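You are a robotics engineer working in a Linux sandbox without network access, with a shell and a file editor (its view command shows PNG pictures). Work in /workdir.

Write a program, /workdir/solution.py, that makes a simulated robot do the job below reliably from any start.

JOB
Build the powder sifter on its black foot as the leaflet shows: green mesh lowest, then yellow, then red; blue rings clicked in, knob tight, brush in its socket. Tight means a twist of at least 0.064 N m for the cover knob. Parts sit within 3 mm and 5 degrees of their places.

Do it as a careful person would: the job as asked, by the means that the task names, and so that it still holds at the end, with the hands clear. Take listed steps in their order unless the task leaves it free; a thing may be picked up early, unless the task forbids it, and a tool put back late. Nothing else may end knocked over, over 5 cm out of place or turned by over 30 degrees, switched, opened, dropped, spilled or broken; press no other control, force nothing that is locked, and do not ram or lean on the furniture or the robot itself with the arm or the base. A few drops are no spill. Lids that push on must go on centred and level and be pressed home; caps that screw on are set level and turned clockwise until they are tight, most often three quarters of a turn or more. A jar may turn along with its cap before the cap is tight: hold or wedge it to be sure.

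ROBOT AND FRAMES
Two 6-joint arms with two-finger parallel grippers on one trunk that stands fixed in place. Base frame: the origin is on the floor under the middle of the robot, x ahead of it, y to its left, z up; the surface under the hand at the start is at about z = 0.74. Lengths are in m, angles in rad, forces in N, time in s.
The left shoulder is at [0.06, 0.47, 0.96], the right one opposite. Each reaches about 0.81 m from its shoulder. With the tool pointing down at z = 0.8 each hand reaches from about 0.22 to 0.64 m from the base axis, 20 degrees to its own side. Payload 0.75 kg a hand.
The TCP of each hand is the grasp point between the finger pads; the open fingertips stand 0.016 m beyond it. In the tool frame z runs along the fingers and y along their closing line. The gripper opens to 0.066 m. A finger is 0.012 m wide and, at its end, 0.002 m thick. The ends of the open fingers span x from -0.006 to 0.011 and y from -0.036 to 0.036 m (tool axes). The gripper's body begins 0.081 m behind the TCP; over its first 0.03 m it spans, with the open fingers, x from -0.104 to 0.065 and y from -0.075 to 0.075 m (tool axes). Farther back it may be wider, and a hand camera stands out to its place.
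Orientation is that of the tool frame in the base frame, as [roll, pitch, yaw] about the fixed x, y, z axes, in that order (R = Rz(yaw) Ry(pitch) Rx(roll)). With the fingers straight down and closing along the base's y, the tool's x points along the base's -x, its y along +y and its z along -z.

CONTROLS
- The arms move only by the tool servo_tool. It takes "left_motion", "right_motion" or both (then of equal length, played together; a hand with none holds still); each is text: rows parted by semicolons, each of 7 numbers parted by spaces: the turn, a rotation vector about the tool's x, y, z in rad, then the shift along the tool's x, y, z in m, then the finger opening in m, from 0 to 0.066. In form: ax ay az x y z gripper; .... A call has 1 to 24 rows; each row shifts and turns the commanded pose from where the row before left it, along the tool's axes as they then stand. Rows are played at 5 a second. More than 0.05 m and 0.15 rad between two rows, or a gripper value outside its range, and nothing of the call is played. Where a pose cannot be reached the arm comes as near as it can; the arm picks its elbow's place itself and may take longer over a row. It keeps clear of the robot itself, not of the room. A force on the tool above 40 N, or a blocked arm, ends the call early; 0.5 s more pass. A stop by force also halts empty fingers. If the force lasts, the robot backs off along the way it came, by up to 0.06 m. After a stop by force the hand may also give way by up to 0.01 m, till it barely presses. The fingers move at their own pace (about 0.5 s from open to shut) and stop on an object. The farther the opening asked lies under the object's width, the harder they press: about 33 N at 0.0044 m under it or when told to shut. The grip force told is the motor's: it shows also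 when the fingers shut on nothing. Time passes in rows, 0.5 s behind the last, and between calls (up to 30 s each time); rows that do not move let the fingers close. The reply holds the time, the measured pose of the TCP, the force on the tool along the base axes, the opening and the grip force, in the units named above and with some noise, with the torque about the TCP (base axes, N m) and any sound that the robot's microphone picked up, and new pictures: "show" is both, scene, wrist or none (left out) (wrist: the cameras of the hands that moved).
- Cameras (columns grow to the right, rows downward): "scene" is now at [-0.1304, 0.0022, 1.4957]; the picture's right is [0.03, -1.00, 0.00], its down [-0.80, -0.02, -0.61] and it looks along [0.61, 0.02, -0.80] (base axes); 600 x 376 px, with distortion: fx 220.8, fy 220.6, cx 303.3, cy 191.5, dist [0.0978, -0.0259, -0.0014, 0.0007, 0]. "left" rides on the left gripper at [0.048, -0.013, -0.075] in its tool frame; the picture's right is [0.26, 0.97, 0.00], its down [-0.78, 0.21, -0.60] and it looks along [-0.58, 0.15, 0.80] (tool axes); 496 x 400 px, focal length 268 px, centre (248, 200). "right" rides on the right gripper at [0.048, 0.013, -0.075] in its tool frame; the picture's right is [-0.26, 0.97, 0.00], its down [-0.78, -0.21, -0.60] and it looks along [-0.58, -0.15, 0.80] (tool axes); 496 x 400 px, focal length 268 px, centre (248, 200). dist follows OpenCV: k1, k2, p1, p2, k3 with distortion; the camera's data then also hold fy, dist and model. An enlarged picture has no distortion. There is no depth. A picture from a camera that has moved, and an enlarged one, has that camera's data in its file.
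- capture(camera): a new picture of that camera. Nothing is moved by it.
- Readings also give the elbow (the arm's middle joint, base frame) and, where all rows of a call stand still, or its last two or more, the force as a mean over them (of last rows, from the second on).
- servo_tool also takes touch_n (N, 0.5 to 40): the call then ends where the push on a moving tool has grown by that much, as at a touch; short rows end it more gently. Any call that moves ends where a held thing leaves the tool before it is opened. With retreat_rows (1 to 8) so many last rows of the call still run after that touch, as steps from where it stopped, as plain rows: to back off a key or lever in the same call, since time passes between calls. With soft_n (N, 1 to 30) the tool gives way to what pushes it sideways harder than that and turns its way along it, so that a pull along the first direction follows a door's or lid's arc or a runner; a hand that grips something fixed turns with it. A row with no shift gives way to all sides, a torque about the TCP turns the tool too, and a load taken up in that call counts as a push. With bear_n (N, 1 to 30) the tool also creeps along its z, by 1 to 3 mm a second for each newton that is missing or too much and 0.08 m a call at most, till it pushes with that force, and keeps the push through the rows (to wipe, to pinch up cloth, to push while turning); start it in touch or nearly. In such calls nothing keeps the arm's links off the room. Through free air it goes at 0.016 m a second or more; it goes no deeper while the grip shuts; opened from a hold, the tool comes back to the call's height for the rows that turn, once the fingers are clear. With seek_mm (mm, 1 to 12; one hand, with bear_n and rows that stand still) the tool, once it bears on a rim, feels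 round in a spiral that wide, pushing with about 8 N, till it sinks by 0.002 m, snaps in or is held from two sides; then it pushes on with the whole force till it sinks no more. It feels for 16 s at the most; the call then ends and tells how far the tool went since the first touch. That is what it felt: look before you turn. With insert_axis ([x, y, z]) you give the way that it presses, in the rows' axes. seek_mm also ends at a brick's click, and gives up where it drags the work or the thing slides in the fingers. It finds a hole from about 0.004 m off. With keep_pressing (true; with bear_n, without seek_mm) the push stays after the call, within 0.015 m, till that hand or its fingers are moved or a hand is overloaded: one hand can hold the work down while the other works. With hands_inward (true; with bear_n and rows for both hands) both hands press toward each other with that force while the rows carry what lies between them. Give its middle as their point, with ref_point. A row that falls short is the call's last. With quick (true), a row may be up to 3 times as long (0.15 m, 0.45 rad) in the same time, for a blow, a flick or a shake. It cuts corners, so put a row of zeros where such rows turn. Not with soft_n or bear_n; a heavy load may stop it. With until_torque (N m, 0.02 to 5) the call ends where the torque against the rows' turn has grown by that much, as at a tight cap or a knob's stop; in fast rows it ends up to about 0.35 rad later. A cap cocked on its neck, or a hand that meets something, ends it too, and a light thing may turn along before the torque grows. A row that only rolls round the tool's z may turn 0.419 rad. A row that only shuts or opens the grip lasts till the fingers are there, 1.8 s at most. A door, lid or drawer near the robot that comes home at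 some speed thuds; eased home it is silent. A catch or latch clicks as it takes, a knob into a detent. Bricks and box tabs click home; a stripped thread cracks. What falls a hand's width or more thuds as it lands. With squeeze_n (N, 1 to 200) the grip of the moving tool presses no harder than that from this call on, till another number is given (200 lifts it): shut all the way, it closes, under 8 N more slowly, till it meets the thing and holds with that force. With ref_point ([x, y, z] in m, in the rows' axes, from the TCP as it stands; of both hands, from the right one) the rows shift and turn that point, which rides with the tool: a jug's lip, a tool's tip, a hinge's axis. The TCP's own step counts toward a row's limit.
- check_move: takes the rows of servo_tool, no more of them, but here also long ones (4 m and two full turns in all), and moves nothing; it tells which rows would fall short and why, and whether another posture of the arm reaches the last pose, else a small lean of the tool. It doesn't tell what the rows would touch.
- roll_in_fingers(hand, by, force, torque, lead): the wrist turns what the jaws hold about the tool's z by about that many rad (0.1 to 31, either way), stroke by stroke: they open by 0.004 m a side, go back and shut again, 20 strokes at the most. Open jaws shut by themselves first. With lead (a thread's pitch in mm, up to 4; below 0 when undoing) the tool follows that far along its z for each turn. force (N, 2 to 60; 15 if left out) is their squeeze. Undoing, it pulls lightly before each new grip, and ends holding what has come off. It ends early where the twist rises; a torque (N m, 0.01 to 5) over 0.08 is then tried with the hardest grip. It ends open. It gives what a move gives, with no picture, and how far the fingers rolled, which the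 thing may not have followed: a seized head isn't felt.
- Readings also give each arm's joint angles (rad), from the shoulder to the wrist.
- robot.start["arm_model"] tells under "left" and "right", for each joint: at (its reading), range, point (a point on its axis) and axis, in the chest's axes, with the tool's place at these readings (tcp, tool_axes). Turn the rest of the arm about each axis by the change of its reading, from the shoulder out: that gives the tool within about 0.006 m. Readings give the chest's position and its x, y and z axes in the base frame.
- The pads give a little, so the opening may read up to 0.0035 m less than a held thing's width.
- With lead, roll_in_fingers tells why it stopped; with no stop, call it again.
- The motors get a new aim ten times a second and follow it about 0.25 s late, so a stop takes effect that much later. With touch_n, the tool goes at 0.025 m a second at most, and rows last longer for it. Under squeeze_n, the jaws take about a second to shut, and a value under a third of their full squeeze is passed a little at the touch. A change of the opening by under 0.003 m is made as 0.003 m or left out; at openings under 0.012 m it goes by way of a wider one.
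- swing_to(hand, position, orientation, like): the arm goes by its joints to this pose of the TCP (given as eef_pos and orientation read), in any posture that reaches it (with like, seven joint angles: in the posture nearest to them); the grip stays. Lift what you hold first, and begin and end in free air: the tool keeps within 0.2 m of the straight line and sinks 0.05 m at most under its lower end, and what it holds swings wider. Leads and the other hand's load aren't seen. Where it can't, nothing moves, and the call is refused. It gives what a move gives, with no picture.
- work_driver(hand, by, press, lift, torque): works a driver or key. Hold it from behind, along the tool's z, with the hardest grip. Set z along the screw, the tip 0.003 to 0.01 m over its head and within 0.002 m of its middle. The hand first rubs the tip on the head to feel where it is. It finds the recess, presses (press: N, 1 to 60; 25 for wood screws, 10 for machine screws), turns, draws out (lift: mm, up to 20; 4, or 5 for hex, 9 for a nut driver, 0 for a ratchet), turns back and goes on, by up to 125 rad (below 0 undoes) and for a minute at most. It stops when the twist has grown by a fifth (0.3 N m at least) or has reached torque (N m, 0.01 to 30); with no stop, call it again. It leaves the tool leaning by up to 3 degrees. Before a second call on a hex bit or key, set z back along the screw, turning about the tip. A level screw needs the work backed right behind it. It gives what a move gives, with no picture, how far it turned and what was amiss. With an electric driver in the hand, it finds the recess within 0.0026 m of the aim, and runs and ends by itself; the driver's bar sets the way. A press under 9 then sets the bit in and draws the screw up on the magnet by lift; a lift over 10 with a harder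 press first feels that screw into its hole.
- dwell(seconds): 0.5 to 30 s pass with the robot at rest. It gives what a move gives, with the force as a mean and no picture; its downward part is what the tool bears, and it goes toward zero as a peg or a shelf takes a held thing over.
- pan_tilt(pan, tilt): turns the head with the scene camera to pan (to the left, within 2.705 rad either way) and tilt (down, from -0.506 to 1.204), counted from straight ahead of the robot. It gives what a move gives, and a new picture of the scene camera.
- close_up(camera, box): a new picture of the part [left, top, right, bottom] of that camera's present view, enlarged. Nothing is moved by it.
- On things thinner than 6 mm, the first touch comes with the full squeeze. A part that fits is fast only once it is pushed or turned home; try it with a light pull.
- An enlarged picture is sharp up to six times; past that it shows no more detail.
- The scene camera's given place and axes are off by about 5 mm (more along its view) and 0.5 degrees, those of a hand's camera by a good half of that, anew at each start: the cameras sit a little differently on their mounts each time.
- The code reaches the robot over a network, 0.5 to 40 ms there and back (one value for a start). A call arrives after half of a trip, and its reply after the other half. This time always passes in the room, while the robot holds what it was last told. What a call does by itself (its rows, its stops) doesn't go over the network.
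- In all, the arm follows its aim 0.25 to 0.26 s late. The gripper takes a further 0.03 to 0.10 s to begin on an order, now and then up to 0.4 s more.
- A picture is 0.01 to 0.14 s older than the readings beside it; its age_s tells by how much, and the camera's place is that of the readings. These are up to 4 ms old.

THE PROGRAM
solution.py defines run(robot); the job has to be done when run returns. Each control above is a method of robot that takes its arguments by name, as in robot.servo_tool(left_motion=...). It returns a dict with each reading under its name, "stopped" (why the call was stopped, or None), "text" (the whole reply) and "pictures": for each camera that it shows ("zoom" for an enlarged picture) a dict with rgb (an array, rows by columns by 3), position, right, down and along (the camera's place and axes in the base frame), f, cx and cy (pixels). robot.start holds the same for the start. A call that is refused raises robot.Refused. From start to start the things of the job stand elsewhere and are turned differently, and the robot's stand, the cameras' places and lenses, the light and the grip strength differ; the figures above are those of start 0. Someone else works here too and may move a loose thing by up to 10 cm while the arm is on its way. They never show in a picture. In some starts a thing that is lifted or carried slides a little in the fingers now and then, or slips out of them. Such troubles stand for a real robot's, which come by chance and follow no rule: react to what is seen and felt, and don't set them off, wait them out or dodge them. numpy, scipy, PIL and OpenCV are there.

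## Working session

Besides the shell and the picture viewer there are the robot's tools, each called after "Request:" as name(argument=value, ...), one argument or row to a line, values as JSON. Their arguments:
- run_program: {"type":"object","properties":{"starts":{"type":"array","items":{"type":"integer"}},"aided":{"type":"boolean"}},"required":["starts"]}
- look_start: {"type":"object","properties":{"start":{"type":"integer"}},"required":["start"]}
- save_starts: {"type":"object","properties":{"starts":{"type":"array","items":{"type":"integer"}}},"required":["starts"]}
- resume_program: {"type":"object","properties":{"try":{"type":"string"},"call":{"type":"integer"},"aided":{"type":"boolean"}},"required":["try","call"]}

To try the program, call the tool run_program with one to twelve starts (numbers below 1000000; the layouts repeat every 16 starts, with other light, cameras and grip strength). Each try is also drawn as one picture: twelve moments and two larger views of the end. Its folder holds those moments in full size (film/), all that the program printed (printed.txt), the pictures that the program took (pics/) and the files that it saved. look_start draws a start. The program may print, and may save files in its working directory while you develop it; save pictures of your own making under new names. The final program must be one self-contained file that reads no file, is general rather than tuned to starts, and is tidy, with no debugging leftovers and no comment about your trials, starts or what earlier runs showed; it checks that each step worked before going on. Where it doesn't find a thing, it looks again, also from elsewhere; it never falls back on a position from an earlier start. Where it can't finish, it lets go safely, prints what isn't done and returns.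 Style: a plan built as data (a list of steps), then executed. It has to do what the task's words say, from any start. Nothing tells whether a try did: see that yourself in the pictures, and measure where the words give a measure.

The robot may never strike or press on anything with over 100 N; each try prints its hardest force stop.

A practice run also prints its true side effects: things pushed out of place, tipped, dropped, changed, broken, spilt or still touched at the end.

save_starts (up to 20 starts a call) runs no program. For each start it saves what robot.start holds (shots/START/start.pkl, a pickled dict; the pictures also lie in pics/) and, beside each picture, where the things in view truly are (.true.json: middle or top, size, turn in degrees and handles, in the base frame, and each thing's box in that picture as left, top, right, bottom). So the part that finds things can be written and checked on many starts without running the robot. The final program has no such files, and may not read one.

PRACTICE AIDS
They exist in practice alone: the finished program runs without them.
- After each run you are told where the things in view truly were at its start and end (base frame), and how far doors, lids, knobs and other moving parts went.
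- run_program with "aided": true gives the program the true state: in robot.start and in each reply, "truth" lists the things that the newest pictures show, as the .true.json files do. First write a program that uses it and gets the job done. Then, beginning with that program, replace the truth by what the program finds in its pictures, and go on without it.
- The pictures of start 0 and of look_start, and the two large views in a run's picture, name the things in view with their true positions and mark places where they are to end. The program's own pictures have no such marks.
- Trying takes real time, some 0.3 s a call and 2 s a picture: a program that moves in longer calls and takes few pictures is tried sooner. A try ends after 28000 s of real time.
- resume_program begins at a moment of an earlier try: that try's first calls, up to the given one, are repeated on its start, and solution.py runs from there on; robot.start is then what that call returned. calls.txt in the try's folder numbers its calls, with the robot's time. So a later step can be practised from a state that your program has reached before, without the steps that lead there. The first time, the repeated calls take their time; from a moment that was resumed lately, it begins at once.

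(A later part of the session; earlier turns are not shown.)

```bash
cd /workdir/dev; sed -n 260,520p src/g_work.py; cat src/z_main.py; cat state.py x9_body.py; cat lg.py build.py
```

```text
        error = np.mean(errors, axis=0)
        self.scene_error += error - nearer
        for thing in self.built + self.loose:
            thing.pose = thing.pose.shifted(-error)
        for eye in self.watchers.values():
            eye.anchor = eye.anchor.shifted(-error)

    def look_for(self, kind):
        """Surveys the board anew, and then with the hands' cameras till a part of the kind is found."""
        view = self.overview()
        self.loose = []
        self.loose = survey(view, self.missing(), self.built)
        for arm in self.arms.values():
            for lookout in lookouts(arm, self.built[0].pose.p):
                if any(thing.kind == kind for thing in self.loose):
                    return
                self.travel(arm, lookout)
                self.loose += search(self.rig.look(arm.side), [kind], self.built + self.loose)
        if not any(thing.kind == kind for thing in self.loose):
            raise Setback('the %s is nowhere to be seen' % kind[0].name)

    def sight(self, arm, shape, guess, reach, tilt):
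        """Where the hand's own camera finds a part, by that hand's readings."""
        found = find(shape, guess, self.rig.look(arm.side, around(guess, shape.radius + reach, 0, shape.height)), reach, tilt)
        if found.score < 0.36:
            raise Lost('the %s is not where it was' % shape.name)
        return found.pose

    # ------------------------------------------------------------------ picking

    def carries(self, step, things, seat):
        """The ways to take one of the things to the seat in one hand: cost, thing, arm and grasp."""
        below = [thing for thing in self.built if thing.shape is not SOCKET and step.shape is not BRUSH]
        ways = [(np.inf, None, None, None)]
        for arm in self.arms.values():
            for lean, side in step.grips():
                cost = best_put(arm, step.shape, seat, step.depth + HOVER, lean, side, self.space(below))[0]
                cost += 1.5 * lean + (0.8 if side * arm.model.shoulder[1] < 0 else 0)
                for thing in things if cost < np.inf else ():
                    more, grasp = best_pick(arm, thing, lean, side, self.space([thing]))
                    ways.append((cost + more, thing, arm, grasp))
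        return ways

    def free_spots(self, thing):
        """Poses on the board, near the foot, at which there is ample room for the thing."""
        spots = self.built[0].pose.p + [(x, y, 0) for x in (-0.14, -0.08, -0.02, 0.04) for y in np.arange(-5, 6) * 0.05]
        gaps = self.space([thing]).gaps(spots) - thing.shape.bulk[:, 0].max()
        return [Pose(spot) for spot, gap in zip(spots, gaps) if gap > min(0.025, gaps.max() - 0.005)]

    def relay_spot(self, step, thing, arm, grasp):
        """The best spot to set the thing down on for a better carry: cost of both moves, pose and grasp."""
        space, options = self.space([thing]), [(np.inf, None, None)]
        below = [part for part in self.built if part.shape is not SOCKET]
        onward = [(hand, lean, side, best_put(hand, step.shape, self.seat(step), step.depth + HOVER, lean, side, self.space(below))[0])
                  for hand in self.arms.values() for lean, side in step.grips()]
        onward = sorted((way for way in onward if way[3] < np.inf), key=lambda way: way[3] + 1.5 * way[1])[:3]
        for spot in self.free_spots(thing):
            cost, put = best_put(arm, step.shape, spot, HOVER, grasp.lean, grasp.side, space)
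            for hand, lean, side, more in onward if cost < np.inf else ():
                options.append((cost + more + best_pick(hand, Thing(step.shape, spot), lean, side, space)[0], spot, put))
        return min(options, key=lambda option: option[0])

    def choose(self, step):
        """The thing, arm and grasp to begin with, and whether they take it all the way to its seat."""
        things = [thing for thing in self.loose if thing.kind == step.kind]
        cost, *direct = min(self.carries(step, things, self.seat(step)), key=lambda way: way[0])
        log('choice', cost)  #DBG
        if cost < 4.5 or (cost < np.inf and step.shape is BRUSH):
            return (*direct, True)
        picks = [(*best_pick(arm, thing, lean, side, self.space([thing])), thing, arm)
                 for thing in things for arm in self.arms.values() for lean, side in step.grips(22 * DEG)]
        picks = sorted((pick for pick in picks if pick[0] < np.inf), key=lambda pick: pick[0] + 3 * abs(pick[1].lean - 22 * DEG))
        for more, grasp, thing, arm in picks[:4] if step.shape is not BRUSH else ():
            if more + self.relay_spot(step, thing, arm, grasp)[0] + 2 < cost:
                return thing, arm, grasp, False
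        if cost == np.inf:
            raise Lost('there is no way to take the %s' % step.name)
        return (*direct, True)

    def fetch(self, step):
        """Takes a part for the step in a grip that suits its seat, by way of the board if need be."""
        for _ in range(5):
            if not any(thing.kind == step.kind for thing in self.loose):
                self.look_for(step.kind)
            thing, arm, grasp, direct = self.choose(step)
            log('plan', arm.side, 'lean %.0f' % (grasp.lean / DEG), thing.pose.p, direct)  #DBG
            self.travel(arm, best_view(arm, thing, thing.pose * grasp.tool, self.space()))
            if arm.opening != thing.shape.opening:
                arm.grip(thing.shape.opening)
            before = thing.pose
            thing.pose = self.sight(arm, thing.shape, before, 0.03, (12 if thing.shape is SWEEPER else 5) * DEG)
            cost, grasp = best_pick(arm, thing, grasp.lean, grasp.side, self.space([thing]))
            if cost == np.inf or norm(thing.pose.axis - before.axis) > 8 * DEG:
                continue
            self.pick(arm, thing, grasp)
            if direct:
                return
            self.put_aside(step)
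        raise Setback('the %s could not be brought into a good grip' % step.name)

    def pick(self, arm, thing, grasp):
        """Brings the fingers over the thing, lowers them, grips and lifts."""
        shape, part = thing.shape, thing.pose
        gap = 0.015 if shape is BRUSH else max(shape.height - shape.pinch_height, 0.008) + 0.012
        over = arm.against_sag((part * grasp.tool).shifted(gap * part.axis))
        arm.swing(over.shifted(0.018 * part.axis), arm.joints)
        for _ in range(4):
            arm.come_down_to(over, part.axis)
            part = self.sight(arm, shape, part, 0.01, 2 * DEG)
            wanted = (part * grasp.tool).shifted(gap * part.axis)
            miss = wanted.p - arm.pose.p
            log('   miss', miss * 1e3, 'q', arm.joints)  #DBG
            if norm(np.cross(miss, part.axis)) < 1.6 * MM:
                break
            over = arm.aim.turned(rotvec(wanted.R @ arm.pose.R.T), arm.aim.p).shifted(miss)
        for left in (5 * MM, 0):
            miss = (part * grasp.tool).p - arm.pose.p
            down = min(miss @ part.axis + left, -0.1 * MM)
            arm.glide(arm.aim.shifted(down * part.axis + 0.5 * (miss - (miss @ part.axis) * part.axis)), step=0.005, touch_n=12)
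            if left:
                part = self.sight(arm, shape, part, 0.006, 1 * DEG)
        log('   at grasp', part.R.T @ (arm.pose.p - (part * grasp.tool).p) * 1e3, arm.read('wrist_force'))  #DBG
        arm.grip(0.0, 4)
        log('   width', arm.width)  #DBG
        if not max(0.6 * shape.thickness - 2.5 * MM, 0.5 * MM) < arm.width < shape.thickness + 3 * MM:
            arm.grip(shape.opening)
            raise Lost('the %s was missed' % shape.name)
        self.hold = Hold(arm, thing, grasp)
        self.loose.remove(thing)
        arm.rise(UP * (0.045 if shape is BRUSH else 0.03))
        self.hold.check()

    def put_aside(self, step):
        """Sets the held part down on the board, where it is easy to take again."""
        hold = self.hold
        arm, thing = hold.arm, hold.thing
        cost, spot, put = self.relay_spot(step, thing, arm, hold)
        if cost == np.inf:
            raise Setback('there is no room to set the %s down' % step.name)
        tool = spot * put.tool
        self.travel(arm, tool.shifted(0.045 * UP))
        hold.check()
        arm.come_down_to(arm.against_sag(tool.shifted(0.02 * UP)))
        arm.follow(arm.line(arm.aim, arm.aim.shifted(-0.035 * UP), 0.004), touch_n=4)
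        log('   aside', (arm.pose.p - tool.p) * 1e3, arm.read('wrist_force'))  #DBG
        thing.pose = Pose(np.append(hold.pose.p[:2], BOARD))
        self.loose.append(thing)
        self.let_go(0.0)

    def let_go(self, depth):
        arm, shape = self.hold.arm, self.hold.shape
        arm.grip(shape.thickness + 12 * MM)
        self.hold = None
        if shape is BRUSH:
            arm.glide(arm.aim.shifted(0.015 * UP).raised(-0.05), step=0.012)
        else:
            arm.rise(UP * (shape.height - shape.pinch_height + depth + 0.012))

    # ------------------------------------------------------------------ building

    def place(self, step):
        """Brings the held part over its seat, while the other hand's camera watches, and fits it."""
        hold, seat, base = self.hold, self.seat(step), self.topmost(step.base)
        arm, own = hold.arm, self.carriers[hold.arm.side]
        below = [thing for thing in self.built if thing.shape is not SOCKET and step.shape is not BRUSH]
        cost, put = best_put(arm, step.shape, seat, step.depth + HOVER, hold.lean, hold.side, self.space(below))
        if cost == np.inf:
            raise Setback('the %s is not held so that it reaches its seat' % step.name)
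        hover = seat.raised(step.depth + HOVER) * put.tool
        body = hand_points(step.shape.thickness)
        taken = np.vstack([pose.out(body) for pose in (seat * put.tool, hover, waiting_pose(hover))])
        bias = own.anchor.into(hover.p) - hover.p
        self.travel(arm, waiting_pose(hover).shifted(bias))
        hold.check()
        watcher = self.post(self.other(arm), seat.p + UP * (step.depth + 0.5 * step.shape.middle), taken)
        watcher.settle_on(self.topmost(step.landmark), base, as_hiders(self.built))
        hold.check()
        self.swing(arm, waiting_pose(hover).shifted(bias))
        arm.swing(arm.against_sag(hover.shifted(bias)))
        placing = Placing(step, base, hold, watcher, own, as_hiders(self.built))
        placing.lower()
        getattr(self, step.finish)(placing)
        self.swing(arm, waiting_pose(hover))

    def set_down(self, placing):
        self.let_go(placing.step.depth)

    def click_in(self, placing):
        """Presses a ring home with the holding hand on one side and the other hand's fingertips opposite."""
        arm, seat, height = placing.arm, placing.seat, placing.height
        other, eye = self.other(arm), placing.watcher
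        rests = {arm: placing.shift(UP * (1.5 * MM - height))}
        tool = placing.own.anchor * arm.pose
        inward = azimuth_of(tool.out(TIP) - seat.p)
        spot = RING.height * UP - 49.5 * MM * heading(inward)
        press = best_press(other, seat.p + spot, inward, self.space(self.built), tool.out(hand_points(arm.width)))
        post, hover = other.aim, (eye.anchor.inverse() * press).shifted(0.022 * UP)
        other.swing(other.against_sag(hover.raised(-0.07)))
        other.glide(other.against_sag(hover), step=0.02, opening=0.0)
        ring = eye.anchor.inverse() * seat.raised(height)
        for attempt in range(4):
            ring = self.sight(other, RING.in_fingers(seat.inverse() * tool, arm.width), ring, 0.02, 3 * DEG)
            miss = ring.out(spot) - other.pose.out(HEEL)
            log('   presser miss', miss * 1e3)  #DBG
            if attempt and norm(np.cross(miss, ring.axis)) < 2 * MM:
                break
            other.come_down_to(other.aim.shifted(miss + 0.008 * ring.axis))
            miss = -0.008 * ring.axis
        rests[other] = other.aim.shifted(miss + (1.5 * MM - height) * UP)
        self.rig.move({hand: [hand.aim.towards(rest, share) for share in (0.4, 0.7, 0.9, 1)] for hand, rest in rests.items()})
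        for force in (4, 7, 9, 11, 13, 15):
            aims = {hand: hand.pressing(rest, force) for hand, rest in rests.items()}
            self.rig.move({hand: [hand.aim.towards(aim, 0.5), aim, aim, aim] for hand, aim in aims.items()})
            log('   press', force, *[(h.side, h.pose.p * 1e3, h.read('wrist_force')) for h in rests])  #DBG
            snapped = 'snap' in self.rig.reading['text']
            if snapped:
                break
        self.rig.move({hand: [hand.aim.towards(rest, share) for share in (0.5, 1, 1)] for hand, rest in rests.items()})
        other.rise(0.015 * UP)
        other.glide(other.aim.raised(-0.07), step=0.025, opening=WIDE)
        other.swing(post)
        self.let_go(placing.step.depth)
        if not snapped:
            raise Setback('the ring did not click')

    def screw_on(self, placing):
        self.let_go(placing.step.depth)

    def inspect(self, step, watcher):
        """Where the watcher sees the step's part on the stack; None if it doesn't."""
        placed = Thing(step.shape, self.seat(step), step.colour)
        for reach, tilt in ((0.008, 3 * DEG), (0.03, 10 * DEG)):
            found = find(step.shape, placed.pose, watcher.look(reach + 2 * MM, placed), reach, tilt, as_hiders(self.built))
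            log('SEATED', step.shape.name, (found.pose.p - placed.pose.p) * 1e3, found.pose.axis[:2] / DEG, found.score)  #DBG
            if found.score > 0.36:
                return found.pose
        return None

    def carry_out(self, step):
        if self.hold is None:
            self.fetch(step)
        watcher = self.watchers[OTHER[self.hold.arm.side]]
        self.place(step)
        if step.shape is not RING:
            self.inspect(step, watcher)
        self.built.append(Thing(step.shape, self.seat(step), step.colour))
        self.left_to_do.remove(step)


# -------------------------------------------------------------------- plan

class Step:
    """One part to add, with lengths in mm.

    seat is the height of its underside over that of its base, depth the way from first touch down
    to the seat, play how far off the middle it may be lowered, and left the way left as it is let go.
    """

    def __init__(self, shape, base, seat, depth, play, left=1.5, finish='set_down', colour=None, least_lean=0,
                 landmark=None):
        self.shape, self.base, self.finish, self.colour = shape, base, finish, colour
        self.seat, self.depth, self.play, self.left = seat * MM, depth * MM, play * MM, left * MM
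        self.least_lean, self.landmark = least_lean * DEG, landmark or base
        self.slant = (1.3 if shape.radius > 0.03 else 2.5) * DEG
        self.kind = (shape, colour)
        self.name = ' '.join(filter(None, (colour, shape.name)))

    def grips(self, least_lean=None):
        """The leans of the tool and the sides of the part to choose from."""
        leans = LEANS[LEANS >= min(self.least_lean, least_lean or np.inf)]
        return [(lean, side) for lean in leans for side in ((-1, 1) if self.shape.pinch_radius else (0,))]


def sieve(colour, base, seat):
    return [Step(FRAME, base, seat, 7, 0.9),
            Step(MESH, FRAME, 25, 12, 0.7, colour=colour),
            Step(RING, FRAME, 29.7, 7.3, 0.8, left=2.5, finish='click_in'),
            Step(SWEEPER, MESH, 4, 18, 0.9, left=7, landmark=RING)]


PLAN = [Step(PAN, FOOT, 14.4, 8.3, 1.0),
        *sieve('green', PAN, 29), *sieve('yellow', RING, 12.3), *sieve('red', RING, 12.3),
        Step(COVER, RING, 13.3, 6, 0.9),
        Step(KNOB, COVER, 23, 11, 0.7, left=6, finish='screw_on', least_lean=35),
        Step(BRUSH, SOCKET, 0, 27, 1.0, left=6, least_lean=29, landmark=FOOT)]

def save_state(b, k):
    import pickle
    st = dict(k=k, scene_error=b.scene_error, call=STATE['n'], loose=[(t.shape.name, pp(t.pose), t.kind[1]) for t in b.loose], built=[(t.shape.name, pp(t.pose), t.kind[1]) for t in b.built],
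              arms={s: (pp(a.aim), a.opening, pp(a.mount)) for s, a in b.arms.items()}, watchers={s: pp(e.anchor) for s, e in b.watchers.items()}, carriers={s: pp(e.anchor) for s, e in b.carriers.items()},
              model=b.rig.reading['arm_model'], cameras={c: {a: (x if a != 'rgb' else x.shape) for a, x in p.items()} for c, p in b.rig.cameras.items()})
    pickle.dump(st, open('state%02d.pkl' % k, 'wb'))
def restore(robot, blob):
    import pickle, base64
    st = pickle.loads(base64.b64decode(blob)); S = {s.name: s for s in (FOOT, SOCKET, PAN, FRAME, MESH, RING, SWEEPER, COVER, KNOB, BRUSH)}
    robot.start = dict(robot.start, arm_model=st['model'], pictures={c: dict(p, rgb=np.zeros(p['rgb'], np.uint8)) for c, p in st['cameras'].items()})
    if 'left_eef_pos' not in robot.start: robot.start.update({k: v for k, v in robot.dwell(seconds=0.5).items() if k != 'pictures'})
    b = Builder(robot, PLAN[st['k']:]); b.scene_error = st['scene_error']
    b.loose = [Thing(S[n], Pose(*p), c) for n, p, c in st['loose']]; b.built = [Thing(S[n], Pose(*p), c) for n, p, c in st['built']]
    for s, a in b.arms.items():
        a.aim, a.opening, a.mount = Pose(*st['arms'][s][0]), st['arms'][s][1], Pose(*st['arms'][s][2])
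        b.watchers[s].anchor = Pose(*st['watchers'][s]); b.carriers[s].anchor = Pose(*st['carriers'][s])
    return b, st['k']

def run(robot):
    b = Builder(robot, PLAN)
    b.get_bearings()
    log('found', [(t.shape.name, t.pose.p[:2]) for t in b.loose])
    for k, step in enumerate(PLAN):
        log('STEP', k, step.name); save_state(b, k)
        for attempt in range(4):
            try:
                b.carry_out(step); break
            except Setback as e:
                log('SETBACK', e)
                if attempt == 3: raise
                if b.hold and not b.hold.firm: b.hold = None
                for arm in b.arms.values():
                    if arm.pose.p[2] < 1.02: arm.rise(0.035 * UP)
                if not b.hold: b.look_for(step.kind)
    for arm in b.arms.values(): b.park(arm)
"""lg.py RUN [from_call [to_call]] : the log with only the best fit of each view"""
import sys,re
L=open(f'/workdir/runs/{sys.argv[1]}/log.txt').read().split('\n')
a=int(sys.argv[2]) if len(sys.argv)>2 else 0; b=int(sys.argv[3]) if len(sys.argv)>3 else 10**9
out=[];last=None;n=0
for l in L:
    m=re.match(r'\[(\d+) ',l)
    if m: n=int(m.group(1))
    if not a<=n<=b: continue
    l=re.sub(r'\s+',' ',l).replace('[ ','[').replace(' ]',']')
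    l=re.sub(r'(-?\d+\.\d\d)\d+(?=[ \]])',lambda m:m.group(0) if abs(float(m.group(0)))<1.0 and 'fit#' in l else m.group(1),l)
    f=re.search(r'fit#\d+ (v\d+ \w+).* sc ([\d.]+) n (\d+)',l)
    if f:
        s=float(f.group(2))*int(f.group(3))**.5
        if last and last[0]==f.group(1):
            if s>last[1]: out[-1]=l; last=(f.group(1),s)
            continue
        last=(f.group(1),s)
    else: last=None
    out.append(l)
print('\n'.join(x[:230] for x in out))
"""build.py final | dev [experiment.py] | lib"""
import sys,glob
def text(mode,extra=None):
    s=''.join(open(f).read() for f in sorted(glob.glob('/workdir/dev/src/*.py')))
    if mode=='final':
        return ''.join(l for l in s.splitlines(True) if '#DBG' not in l).rstrip()+'\n'
    s+=open('/workdir/dev/dbg.py').read()
    if extra: s+=open(extra).read()
    if mode=='dev': s+='\nrun = spied(run)\n'
    return s
if __name__=='__main__':
    open('/workdir/solution.py','w').write(text(*sys.argv[1:]))
```

```bash
cd /workdir/dev; cat src/c_vision.py; cat dbg.py
```

```text
# ------------------------------------------------------------------ vision

class View:
    """A picture with its camera, whose x runs right, y down and z along the line of sight."""

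    def __init__(self, picture):
        self.rgb = picture['rgb']
        self.size = np.array(self.rgb.shape[1::-1])
        axes = np.column_stack([picture[k] for k in ('right', 'down', 'along')])
        self.pose = Pose(picture['position'], Rotation.from_matrix(axes).as_matrix())
        self.f = np.array([picture['f'], picture.get('fy', picture['f'])])
        self.centre = np.array([picture['cx'], picture['cy']]) - 0.5
        self.dist = np.array(picture.get('dist', np.zeros(5)), float)
        self.blinds = []

    @cached_property
    def tones(self):
        """The picture in square-root brightness, which evens out the grain."""
        return cv2.GaussianBlur(np.sqrt(self.rgb.astype(np.float32) / 255), (0, 0), 0.7)

    @cached_property
    def grain(self):
        return np.percentile(np.linalg.norm(self.tones[::3, 2:] - self.tones[::3, :-2], axis=-1), 40) / 2

    def project(self, points):
        local = self.pose.into(points)
        xy = local[..., :2] / np.maximum(local[..., 2:], 1e-3)
        if self.dist.any():
            k1, k2, p1, p2, k3 = self.dist
            x, y = xy[..., 0], xy[..., 1]
            r2 = np.minimum(x * x + y * y, 2.6)
            gain = 1 + r2 * (k1 + r2 * (k2 + r2 * k3))
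            xy = np.stack([x * gain + 2 * p1 * x * y + p2 * (r2 + 2 * x * x),
                           y * gain + p1 * (r2 + 2 * y * y) + 2 * p2 * x * y], -1)
        return xy * self.f + self.centre

    def on_level(self, pixel, z):
        """The point at height z that shows at the pixel; for pictures with no distortion."""
        ray = self.pose.R @ np.append((np.asarray(pixel) - self.centre) / self.f, 1.0)
        return self.pose.p + ray * (z - self.pose.p[2]) / ray[2]

    def scale(self, point):
        """Pixels for each metre at the point."""
        return self.f[0] / max(self.pose.into(point)[2], 0.03)

    def holds(self, pixels, margin=2):
        return np.all((pixels >= margin) & (pixels <= self.size - 1 - margin), axis=-1)


def sample(image, pixels):
    """Values of the image at any array of fractional pixels."""
    flat = pixels.reshape(-1, 2).astype(np.float32)
    padded = np.concatenate([flat, np.zeros((-len(flat) % 1024, 2), np.float32)]).reshape(-1, 1024, 2)
    values = cv2.remap(image, padded, None, cv2.INTER_LINEAR, borderMode=cv2.BORDER_REPLICATE)
    return values.reshape((-1,) + image.shape[2:])[:len(flat)].reshape(pixels.shape[:-1] + image.shape[2:])


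def hidden_by(shape, pose, points, eye):
    """Which of the points the shape hides from the eye."""
    start, eye = pose.into(points), pose.into(eye)
    ray = unit(eye - start)
    rise = np.where(abs(ray[:, 2]) < 1e-6, 1e-6, ray[:, 2])
    a = (ray[:, :2] ** 2).sum(1) + 1e-12
    b = (ray[:, :2] * start[:, :2]).sum(1)
    c = (start[:, :2] ** 2).sum(1)
    hidden = np.zeros(len(points), bool)
    for inner, outer, low, high in shape.tubes + np.array([0.25, -0.25, 0.15, -0.15]) * MM:
        ends = np.sort([(low - start[:, 2]) / rise, (high - start[:, 2]) / rise], axis=0)
        first, last = np.maximum(ends[0], 0.6 * MM), ends[1]
        nearest, at_first, at_last = (a * t * t + 2 * b * t + c
                                      for t in (np.clip(-b / a, first, np.maximum(first, last)), first, last))
        hidden |= (last > first) & (nearest < outer ** 2) & (np.maximum(at_first, at_last) > inner ** 2)
    for faces in shape.hulls:
        at_start, at_eye = start @ faces[:, :3].T + faces[:, 3], faces[:, :3] @ eye + faces[:, 3]
        crossing = at_start / (at_start - at_eye + 1e-12)
        hidden |= (np.where(at_start > at_eye, crossing, 0).max(1, initial=0)
                   < np.where(at_start > at_eye, 1, crossing).min(1, initial=1))
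    return hidden


def outline(shape, pose, view, hiders=(), anywhere=False):
    """Points on the edges that the view shows of the shape: places, directions, edge numbers."""
    spacing = max(5.0 / view.scale(pose.p), 0.35 * MM)
    points, ways, numbers = [], [], []
    for number, (r, z) in enumerate(shape.rims):
        angle = np.linspace(0, 2 * np.pi, int(np.clip(2 * np.pi * r / spacing, 16, 130)), endpoint=False)
        cos, sin = np.cos(angle), np.sin(angle)
        points.append(np.column_stack([r * cos, r * sin, z + 0 * cos]))
        ways.append(np.column_stack([-sin, cos, 0 * cos]))
        numbers.append(np.full(len(angle), number))
    eye = pose.into(view.pose.p)
    for number, (r, low, high) in enumerate(shape.walls, len(shape.rims)):
        if norm(eye[:2]) > 1.1 * r:
            z = np.linspace(low, high, int(np.clip((high - low) / spacing, 2, 24)) + 2)[1:-1]
            for side in (-1, 1):
                points.append(r * heading(azimuth_of(eye) + side * np.arccos(r / norm(eye[:2]))) + z[:, None] * UP)
                ways.append(np.tile(UP, (len(z), 1)))
                numbers.append(np.full(len(z), number))
    for start, end in shape.lines:
        points.append(np.linspace(start, end, int(np.clip(norm(end - start) / spacing, 4, 30)) + 2)[1:-1])
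        ways.append(np.tile(unit(end - start), (len(points[-1]), 1)))
        numbers.append(np.full(len(points[-1]), -1))
    points, ways, numbers = pose.out(np.vstack(points)), np.vstack(ways) @ pose.R.T, np.concatenate(numbers)
    pixels = view.project(points)
    seen = (view.holds(pixels, 3) | anywhere) & (view.pose.into(points)[:, 2] > 0.015)
    for body, place in [(shape, pose), *hiders, *(() if anywhere else view.blinds)]:
        seen &= ~hidden_by(body, place, points, view.pose.p)
    return points[seen], ways[seen], numbers[seen]


class EdgeSearch:
    """The edges found across a shape's outline, and how a change of pose would shift that outline.

    A change is five numbers: a shift, and turns about the base's x and y through the shape's middle.
    """
    KEPT = 6

    def __init__(self, shape, pose, views, hiders, spread):
        self.middle = pose.raised(shape.middle).p
        self.reach = 4.0
        scans = [self.scan(shape, pose, view, hiders, spread) for view in views]
        self.slopes, self.found, self.strength = (np.vstack(rows) for rows in zip(*scans))

    def scan(self, shape, pose, view, hiders, spread):
        points, ways, numbers = outline(shape, pose, view, hiders)
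        if len(points) < 15:
            raise Setback('the %s is out of sight' % shape.name)
        pixels = view.project(points)
        along = unit(view.project(points + 1e-5 * ways) - pixels)
        across = np.column_stack([along[:, 1], -along[:, 0]])
        self.numbers, self.pixels, self.across = numbers, pixels, across  #DBG
        pull = np.column_stack([((view.project(points + 1e-5 * e) - pixels) * across).sum(1) / 1e-5 for e in np.eye(3)])
        slopes = np.hstack([pull, np.cross(points - self.middle, pull)[:, :2]])
        reach = np.ceil(np.clip(2.2 * np.percentile(np.linalg.norm(slopes * spread, axis=1), 75), 4, 70))
        self.reach = max(self.reach, reach)
        steps = np.arange(-reach - 1, reach + 1.1, 0.5)
        lines = pixels[:, None] + steps[:, None] * across[:, None]
        strips = np.stack([sample(view.tones, lines + t * along[:, None]) for t in (-2.4, -0.8, 0.8, 2.4)])
        rises = strips[:, :, 2:] - strips[:, :, :-2]
        mean = rises.mean(0)
        power = np.linalg.norm(mean, axis=-1)
        clutter = np.linalg.norm(rises - mean, axis=-1).mean(0)
        peak = (power[:, 1:-1] > power[:, :-2]) & (power[:, 1:-1] >= power[:, 2:]) & view.holds(lines[:, 2:-2])
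        floor = max(min(2.0 * np.percentile(power, 40), 5.0 * view.grain), 0.003)
        clean = np.maximum(power - 0.7 * clutter - 0.4 * floor, 0)[:, 1:-1]
        strength = np.where(peak, clean / (clean + 1.5 * floor), 0)
        best = np.argsort(-strength, axis=1)[:, :self.KEPT]
        before, at, after = (np.take_along_axis(power, best + k, 1) for k in range(3))
        between = np.clip((before - after) / np.minimum(before - 2 * at + after, -1e-9), -1, 1)
        return slopes, steps[best + 2] + 0.25 * between, np.take_along_axis(strength, best, 1)

    def agreement(self, changes, blur):
        """For each change and point, the support by the best edge and the pixels that are missing to it."""
        gaps = self.found - (changes @ self.slopes.T)[..., None]
        support = self.strength * np.exp(-0.5 * (gaps / blur) ** 2)
        best = support.argmax(-1)[..., None]
        return np.take_along_axis(support, best, -1)[..., 0], np.take_along_axis(gaps, best, -1)[..., 0]

    def screen(self, changes, blur):
        """The summed support of very many changes, by table."""
        steps = np.arange(-self.reach - 2, self.reach + 2)
        table = (self.strength[..., None] * np.exp(-0.5 * ((self.found[..., None] - steps) / blur) ** 2)).max(1)
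        every = slice(None, None, max(1, len(table) // 220))
        index = np.clip(np.rint(changes @ self.slopes[every].T - steps[0]), 0, len(steps) - 1).astype(int)
        return table[every][np.arange(index.shape[1]), index].sum(1)

    def settle(self, changes, blurs, wanted, spread):
        """Draws each change to the edges near it, and weakly to the wanted change."""
        for blur in blurs:
            weights, gaps = self.agreement(changes, blur)
            weights = weights / (2.0 * blur) ** 2
            normal = (weights[:, None, :] * self.slopes.T) @ self.slopes + np.diag(spread ** -2.0)
            pulls = (weights * gaps) @ self.slopes + (wanted - changes) / spread ** 2
            changes = changes + np.linalg.solve(normal, pulls[..., None])[..., 0]
        return changes, normal


def likely_places(shape, guess, view, reach, count, hiders=()):
    """Poses shifted across the line of sight, by up to reach, at which the outline best meets edges."""
    points, ways, _ = outline(shape, guess, view, hiders, anywhere=True)
    middle = guess.raised(shape.middle).p
    shrink = min(1.0, 1 / (view.scale(middle) * max(0.6 * MM, shape.radius / 45)))
    small = cv2.GaussianBlur(cv2.resize(view.tones, None, fx=shrink, fy=shrink, interpolation=cv2.INTER_AREA), (0, 0), 0.7)
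    gx, gy = cv2.Sobel(small, cv2.CV_32F, 1, 0, ksize=1), cv2.Sobel(small, cv2.CV_32F, 0, 1, ksize=1)
    xx, xy, yy = (gx * gx).sum(-1), (gx * gy).sum(-1), (gy * gy).sum(-1)
    norming = xx + yy + 9 * max(np.median(xx + yy), 1e-5)
    span = int(np.ceil(reach * view.scale(middle) * shrink))
    pixels = (view.project(points) + 0.5) * shrink - 0.5
    along = unit(view.project(points + 1e-5 * ways) - view.project(points))
    pad = span + 1
    first, second = (np.pad(cv2.GaussianBlur(field / norming, (0, 0), 0.8), 2 * pad) for field in (yy - xx, -2 * xy))
    votes = np.zeros((2 * span + 1,) * 2, np.float32)
    for (u, v), (a, b) in zip(np.rint(pixels).astype(int), along):
        if -pad < u < small.shape[1] + pad - 1 and -pad < v < small.shape[0] + pad - 1:
            window = np.s_[v + 2 * pad - span:v + 2 * pad + span + 1, u + 2 * pad - span:u + 2 * pad + span + 1]
            votes += (a * a - b * b) * first[window] + 2 * a * b * second[window]
    tops = np.argwhere(votes == cv2.dilate(votes, np.ones((9, 9), np.uint8)))
    tops = tops[np.argsort(-votes[tuple(tops.T)])[:count]]
    sight = unit(middle - view.pose.p)
    places = []
    for v, u in (tops - span) / shrink:
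        shift = view.pose.R @ np.array([u, v, 0]) / view.scale(middle)
        places.append(guess.shifted(shift - sight * (shift @ sight)))
    return places


class Fit:
    """A fitted pose with the share of its outline that edges bear out and its likely error."""

    def __init__(self, pose, score, count, error):
        self.pose, self.score, self.count, self.error = pose, score, count, error


def fit(shape, guess, views, shift, tilt, hiders=()):
    """Finds the shape in the views near the guess, which may be off by about that shift and tilt."""
    spread = np.concatenate([np.broadcast_to(shift, 3), [tilt, tilt]]).astype(float)
    random = np.random.default_rng(0)
    first = guess.raised(shape.middle).p
    pose, tolerance = guess, spread
    for round_number in range(4):
        search = EdgeSearch(shape, pose, views, hiders, tolerance)
        wanted = np.concatenate([first - search.middle, swing_between(pose.axis, guess.axis)[:2]])
        changes, coarse = np.zeros((1, 5)), 1.0
        if round_number < 2:
            coarse = max(search.reach / 14, 1.2)
            changes = random.normal(size=(9000, 5)) * tolerance * random.uniform(0.4, 1.15, (9000, 1))
            changes = changes[np.argsort(-search.screen(changes, coarse))[:48]]
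            changes[-1] = 0
        changes, normals = search.settle(changes, np.geomspace(coarse * 1.2, 0.6, 10), wanted, spread)
        support = search.agreement(changes, 0.8)[0]
        best = np.argmax(support.sum(1) - 0.6 * (((changes - wanted) / spread) ** 2).sum(1))
        pose = pose.turned(np.append(changes[best, 3:], 0), search.middle).shifted(changes[best, :3])
        tolerance = np.minimum(spread, np.array([2 * MM] * 3 + [2 * DEG] * 2)) * (1.0 if round_number == 0 else 0.15)
    error = np.sqrt(np.diag(np.linalg.inv(normals[best])))
    result = Fit(pose, float(support[best].mean()), support.shape[1], error)
    result.search = search  #DBG
    record_fit(shape, guess, views[-1], shift, tilt, hiders, result)  #DBG
    return result


def fits_from(guesses, shape, view, shift, tilt, hiders):
    """The fits from those of the guesses that the view shows."""
    fits = []
    for guess in guesses:
        try:
            fits.append(fit(shape, guess, [view], shift, tilt, hiders))
        except Setback:
            continue
    return fits


def find(shape, guess, view, reach, tilt, hiders=()):
    """As fit, for a guess that may be far off."""
    sight = abs(unit(guess.raised(shape.middle).p - view.pose.p))
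    shift = min(0.25 * shape.radius, 4 * MM) + sight * min(0.4 * reach, 5 * MM)
    fits = fits_from(likely_places(shape, guess, view, reach, 3), shape, view, shift, tilt, hiders)
    if not fits:
        raise Setback('the %s is out of sight' % shape.name)
    return max(fits, key=lambda found: found.score * np.sqrt(found.count))

import pickle, time
np.set_printoptions(precision=4, suppress=True, linewidth=220)
REC = dict(views=[], fits=[], arm=[], calls=[])
STATE = dict(n=0, t=0, on=False, truth={})
def log(*a):
    if STATE['on']:
        with open('log.txt', 'a') as f:
            print('[%d %.0fs]' % (STATE['n'], STATE['t']), *a, file=f)
def pp(p): return (p.p.copy(), p.R.copy())
def record_view(rig, camera, view):
    if not STATE['on']: return
    view.id = len(REC['views'])
    cv2.imwrite('v%03d.png' % view.id, view.rgb[..., ::-1])
    REC['views'].append(dict(camera=camera, call=STATE['n'], pose=pp(view.pose), f=view.f, centre=view.centre, dist=view.dist, view=view,
        arms={s: (pp(a.pose), a.joints, a.width) for s, a in rig.arms.items()}, truth=rig.reading.get('truth')))
def record_fit(shape, guess, view, shift, tilt, hiders, r):
    if not STATE['on']: return
    REC['fits'].append(dict(shape=shape.name, guess=pp(guess), view=getattr(view, 'id', -1), shift=shift, tilt=tilt, hiders=[(s.name, pp(p)) for s, p in hiders], pose=pp(r.pose), score=r.score))
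    log('   fit#%d v%d %s' % (len(REC['fits']) - 1, getattr(view, 'id', -1), shape.name), 'p', np.round(r.pose.p, 4), 'd', np.round((r.pose.p - guess.p) * 1e3, 1), 'ax', np.round(r.pose.axis[:2] / DEG, 1), 'sc %.2f n %d' % (r.score, r.count), 'err %.2f %.2f' % (norm(r.error[:3]) * 1e3, norm(r.error[3:]) / DEG))
def record_arm(arm, kind):
    if not STATE['on']: return
    REC['arm'].append(dict(side=arm.side, kind=kind, call=STATE['n'], aim=pp(arm.aim), qa=arm.model.joints(arm.aim, arm.joints), q=arm.joints, pose=pp(arm.pose), force=arm.read('wrist_force'), torque=arm.read('ft_torque'), width=arm.width, stopped=arm.rig.reading['stopped']))
class Spy:
    def __init__(s, robot):
        s._r = robot; s.start = robot.start; s.Refused = robot.Refused; STATE['on'] = True
    def __getattr__(s, name):
        def f(**k):
            STATE['n'] += 1
            try: r = getattr(s._r, name)(**k)
            except s.Refused as e:
                log('REFUSED', name, e); raise
            STATE['t'] = r.get('t', STATE['t'])
            extra = [l for l in r['text'].split('\n') if not l.startswith(('t:', 'left_', 'right_', 'chest', 'head pan', 'stops so far')) and 'joints allow' not in l]
            if extra and name not in ('capture', 'close_up'): log('   TEXT', name, extra)
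            for o in r.get('truth') or []: pass
            REC['calls'].append((name, k, {a: b for a, b in r.items() if a not in ('pictures', 'text')}))
            return r
        return f
def dump():
    for v in REC['views']:
        if 'view' in v:
            b = v.pop('view').blinds
            if b: v['tool'] = pp(b[0][1])
    pickle.dump(REC, open('rec.pkl', 'wb'))
def spied(main):
    def run(robot):
        t = time.time()
        try: main(Spy(robot))
        except Exception:
            import traceback; log(traceback.format_exc()); print(traceback.format_exc()[-120:])
        finally:
            log('real time %.0f' % (time.time() - t)); dump()
    return run
```

```bash
cd /workdir/dev; python lg.py 017_start2 425 460; cat /workdir/runs/017_start2/calls.txt | sed -n 428,460p | cut -c1-330
```

```text
[425 506s] fit#363 v171 frame p [0.5399 -0.0156 0.8917] d [0.5 0.4 0.5] ax [-0.1 0.] sc 0.68 n 485 err 0.14 0.07
[425 506s] gap [-0.19 0.26 -12.25] tilt [-0.08 0.01] [-6.4 6.8 0.6] w 6.3
[427 508s] fit#364 v172 frame p [0.5409 -0.0166 0.8865] d [0.3 -0.2 0.6] ax [-0.3 0.3] sc 0.69 n 488 err 0.15 0.07
[427 508s] gap [-1.19 1.28 -7.13] tilt [-0.30 0.31] [2.5 -2.2 3.] w 6.3
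[429 509s] fit#365 v173 frame p [0.5396 -0.0151 0.8795] d [-0.2 1. -0.8] ax [-0. 0.1] sc 0.69 n 490 err 0.15 0.07
[429 509s] gap [0.13 -0.28 -0.13] tilt [-0.03 0.07] [5.2 -4.8 4.6] w 6.3
[433 514s] fit#366 v174 frame p [0.5395 -0.0151 0.8798] d [-0.2 0.3 0.4] ax [-0.1 -0.] sc 0.64 n 551 err 0.16 0.08
[433 514s] SEATED frame [-0.23 0.28 0.38] [-0.08 -0.04] 0.6375945090195999
[433 514s] STEP 10 red mesh
[433 514s] choice 0.9466946940208322
[433 514s] plan right lean 36 [0.34 -0.23 0.75] True
[436 518s] fit#369 v175 mesh p [0.348 -0.2302 0.7555] d [-0.2 3. -2.2] ax [1.2 -1.8] sc 0.72 n 385 err 0.23 0.19
[439 524s] fit#372 v176 mesh p [0.3495 -0.2363 0.7491] d [4.9 -2.4 -4.4] ax [1.1 -0.6] sc 0.70 n 318 err 0.11 0.15
[439 524s] miss [-1.38 -7.27 -9.32] q [0.97 0.31 2.26 1.96 -0.58 -0.94]
[441 528s] fit#373 v177 mesh p [0.3498 -0.2365 0.7491] d [0.3 -0.1 0.1] ax [1.2 -0.6] sc 0.69 n 349 err 0.10 0.13
[441 528s] miss [0.12 0.08 0.05] q [0.97 0.34 2.27 1.94 -0.59 -0.93]
[443 529s] fit#374 v178 mesh p [0.3498 -0.237 0.749] d [0.4 0.4 0.] ax [1.1 -0.5] sc 0.66 n 355 err 0.08 0.11
[444 530s] at grasp [-2.16 0.33 -0.17] [0. 0.1 3.4]
[445 532s] width 0.0105
[448 535s] REFUSED swing_to it found no way there; nothing moved
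[449 535s] REFUSED swing_to it found no way there; nothing moved
[449 535s] SETBACK swing_to was refused: it found no way there; nothing moved
[451 536s] REFUSED swing_to it found no way there; nothing moved
[452 536s] REFUSED swing_to it found no way there; nothing moved
[452 536s] SETBACK swing_to was refused: it found no way there; nothing moved
[454 538s] REFUSED swing_to it found no way there; nothing moved
[455 538s] REFUSED swing_to it found no way there; nothing moved
[455 538s] SETBACK swing_to was refused: it found no way there; nothing moved
[457 540s] REFUSED swing_to it found no way there; nothing moved
[458 540s] REFUSED swing_to it found no way there; nothing moved
[458 540s] SETBACK swing_to was refused: it found no way there; nothing moved
[458 540s] Traceback (most recent call last):
 File "solution.py", line 676, in call
 reply = getattr(self.robot, control)(**arguments)
 File "solution.py", line 1661, in f
 try: r = getattr(s._r, name)(**k)
 ~~~~~~~~~~~~~~~~~~~^^^^^
 ~~~~~~~~~~~~^^
Refused: it found no way there; nothing moved

During handling of the above exception, another exception occurred:

Traceback (most recent call last):
 File "solution.py", line 1294, in travel
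 self.swing(arm, goal)
 ~~~~~~~~~~^^^^^^^^^^^
 File "solution.py", line 1285, in swing
 arm.swing(*stop)
 ~~~~~~~~~^^^^^^^
 File "solution.py", line 597, in swing
 stopped = self.rig.call('swing_to', hand=self.side, position=aim.p.tolist(),
 File "solution.py", line 678, in call
 raise Refusal('%s was refused: %s' % (control, refusal))
<run_path>.Refusal: swing_to was refused: it found no way there; nothing moved

During handling of the above exception, another exception occurred:

Traceback (most recent call last):
 File "solution.py", line 676, in call
 reply = getattr(self.robot, control)(**arguments)
 File "solution.py", line 1661, in f
 try: r = getattr(s._r, name)(**k)
 ~~~~~~~~~~~~~~~~~~~^^^^^
Refused: it found no way there; nothing moved

During handling of the above exception, another exception occurred:

Traceback (most recent call last):
 File "solution.py", line 1680, in run
 try: main(Spy(robot))
 ~~~~^^^^^^^^^^^^
 File "solution.py", line 1713, in run
 b.carry_out(step); break
 ~~~~~~~~~~~^^^^^^
 File "solution.py", line 1589, in carry_out
 self.place(step)
 ~~~~~~~~~~^^^^^^
 File "solution.py", line 1519, in place
 self.travel(arm, waiting_pose(hover).shifted(bias))
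 ~~~~~~~~~~~^^^^^^^^^^^^^^^^^^^^^^^^^^^^^^^^^^^^^^^^
 File "solution.py", line 1297, in travel
 self.park(arm)
 ~~~~~~~~~^^^^^
 File "solution.py", line 1281, in park
 self.swing(arm, parking_pose(arm))
 ~~~~~~~~~~^^^^^^^^^^^^^^^^^^^^^^^^
 File "solution.py", line 1285, in swing
 arm.swing(*stop)
 ~~~~~~~~~^^^^^^^
 File "solution.py", line 597, in swing
 stopped = self.rig.call('swing_to', hand=self.side, position=aim.p.tolist(),
 File "solution.py", line 678, in call
 raise Refusal('%s was refused: %s' % (control, refusal))
<run_path>.Refusal: swing_to was refused: it found no way there; nothing moved

[458 540s] real time 1486

428 510.8 s servo_tool
429 512.7 s servo_tool
430 514.2 s swing_to
431 514.2 s close_up
432 516.8 s swing_to
433 518.3 s servo_tool
434 518.3 s close_up
435 521.1 s swing_to
436 524.4 s servo_tool
437 524.4 s close_up
438 527.6 s servo_tool
439 527.7 s close_up
440 529.1 s servo_tool
441 529.2 s close_up
442 530.0 s servo_tool
443 531.6 s servo_tool
444 532.9 s servo_tool
445 534.7 s swing_to
446 536.3 s servo_tool
447 538.0 s servo_tool
448 539.6 s servo_tool
```

```bash
cd /workdir/dev; grep -n -B1 -A1 REFUSED /workdir/runs/017_start{0,8}/log.txt | cut -c1-260; ls /workdir/runs/017_start2 | grep -v '^v'
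```

```text
/workdir/runs/017_start0/log.txt-618-[480 521s]    width 0.0058
/workdir/runs/017_start0/log.txt:619:[483 524s] REFUSED swing_to it found no way there; nothing moved
/workdir/runs/017_start0/log.txt-620-[488 531s]    fit#378 v213 ring p [ 0.497  -0.1223  0.8559] d [-0.3 -1.   0.6] ax [0.1 1.6] sc 0.72 n 508 err 0.24 0.12
--
/workdir/runs/017_start8/log.txt-482-[259 299s]    width 0.0072
/workdir/runs/017_start8/log.txt:483:[263 303s] REFUSED swing_to it found no way there; nothing moved
/workdir/runs/017_start8/log.txt-484-[268 311s]    fit#278 v112 ring p [ 0.5809 -0.003   0.8244] d [ 0.1  4.5 -2.1] ax [ 0.1 -0.1] sc 0.60 n 515 err 0.28 0.15
--
/workdir/runs/017_start8/log.txt-517-[298 346s]    width 0.0106
/workdir/runs/017_start8/log.txt:518:[301 348s] REFUSED swing_to it found no way there; nothing moved
/workdir/runs/017_start8/log.txt-519-[307 358s]    fit#298 v125 frame p [ 0.5879 -0.0105  0.8365] d [-0.  -0.  -0.1] ax [0. 0.] sc 0.50 n 488 err 0.35 0.14
--
/workdir/runs/017_start8/log.txt-690-[469 549s]    width 0.0103
/workdir/runs/017_start8/log.txt:691:[472 552s] REFUSED swing_to it found no way there; nothing moved
/workdir/runs/017_start8/log.txt-692-[478 562s]    fit#405 v190 frame p [ 0.5863 -0.0099  0.8781] d [0.8 0.8 0.1] ax [-0.1 -0.1] sc 0.50 n 493 err 0.33 0.14
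--
/workdir/runs/017_start8/log.txt-985-[747 869s]    width 0.0125
/workdir/runs/017_start8/log.txt:986:[749 871s] REFUSED swing_to it found no way there; nothing moved
/workdir/runs/017_start8/log.txt-987-[755 880s]    fit#596 v316 foot p [ 0.6034 -0.0207  0.7552] d [-5.3 -1.6  7.5] ax [ 0.2 -0.1] sc 0.43 n 369 err 1.02 0.45
calls.txt
film
film.png
log.txt
pics
printed.txt
rec.pkl
solution.py
state00.pkl
state01.pkl
state02.pkl
state03.pkl
state04.pkl
state05.pkl
state06.pkl
state07.pkl
state08.pkl
state09.pkl
state10.pkl
```

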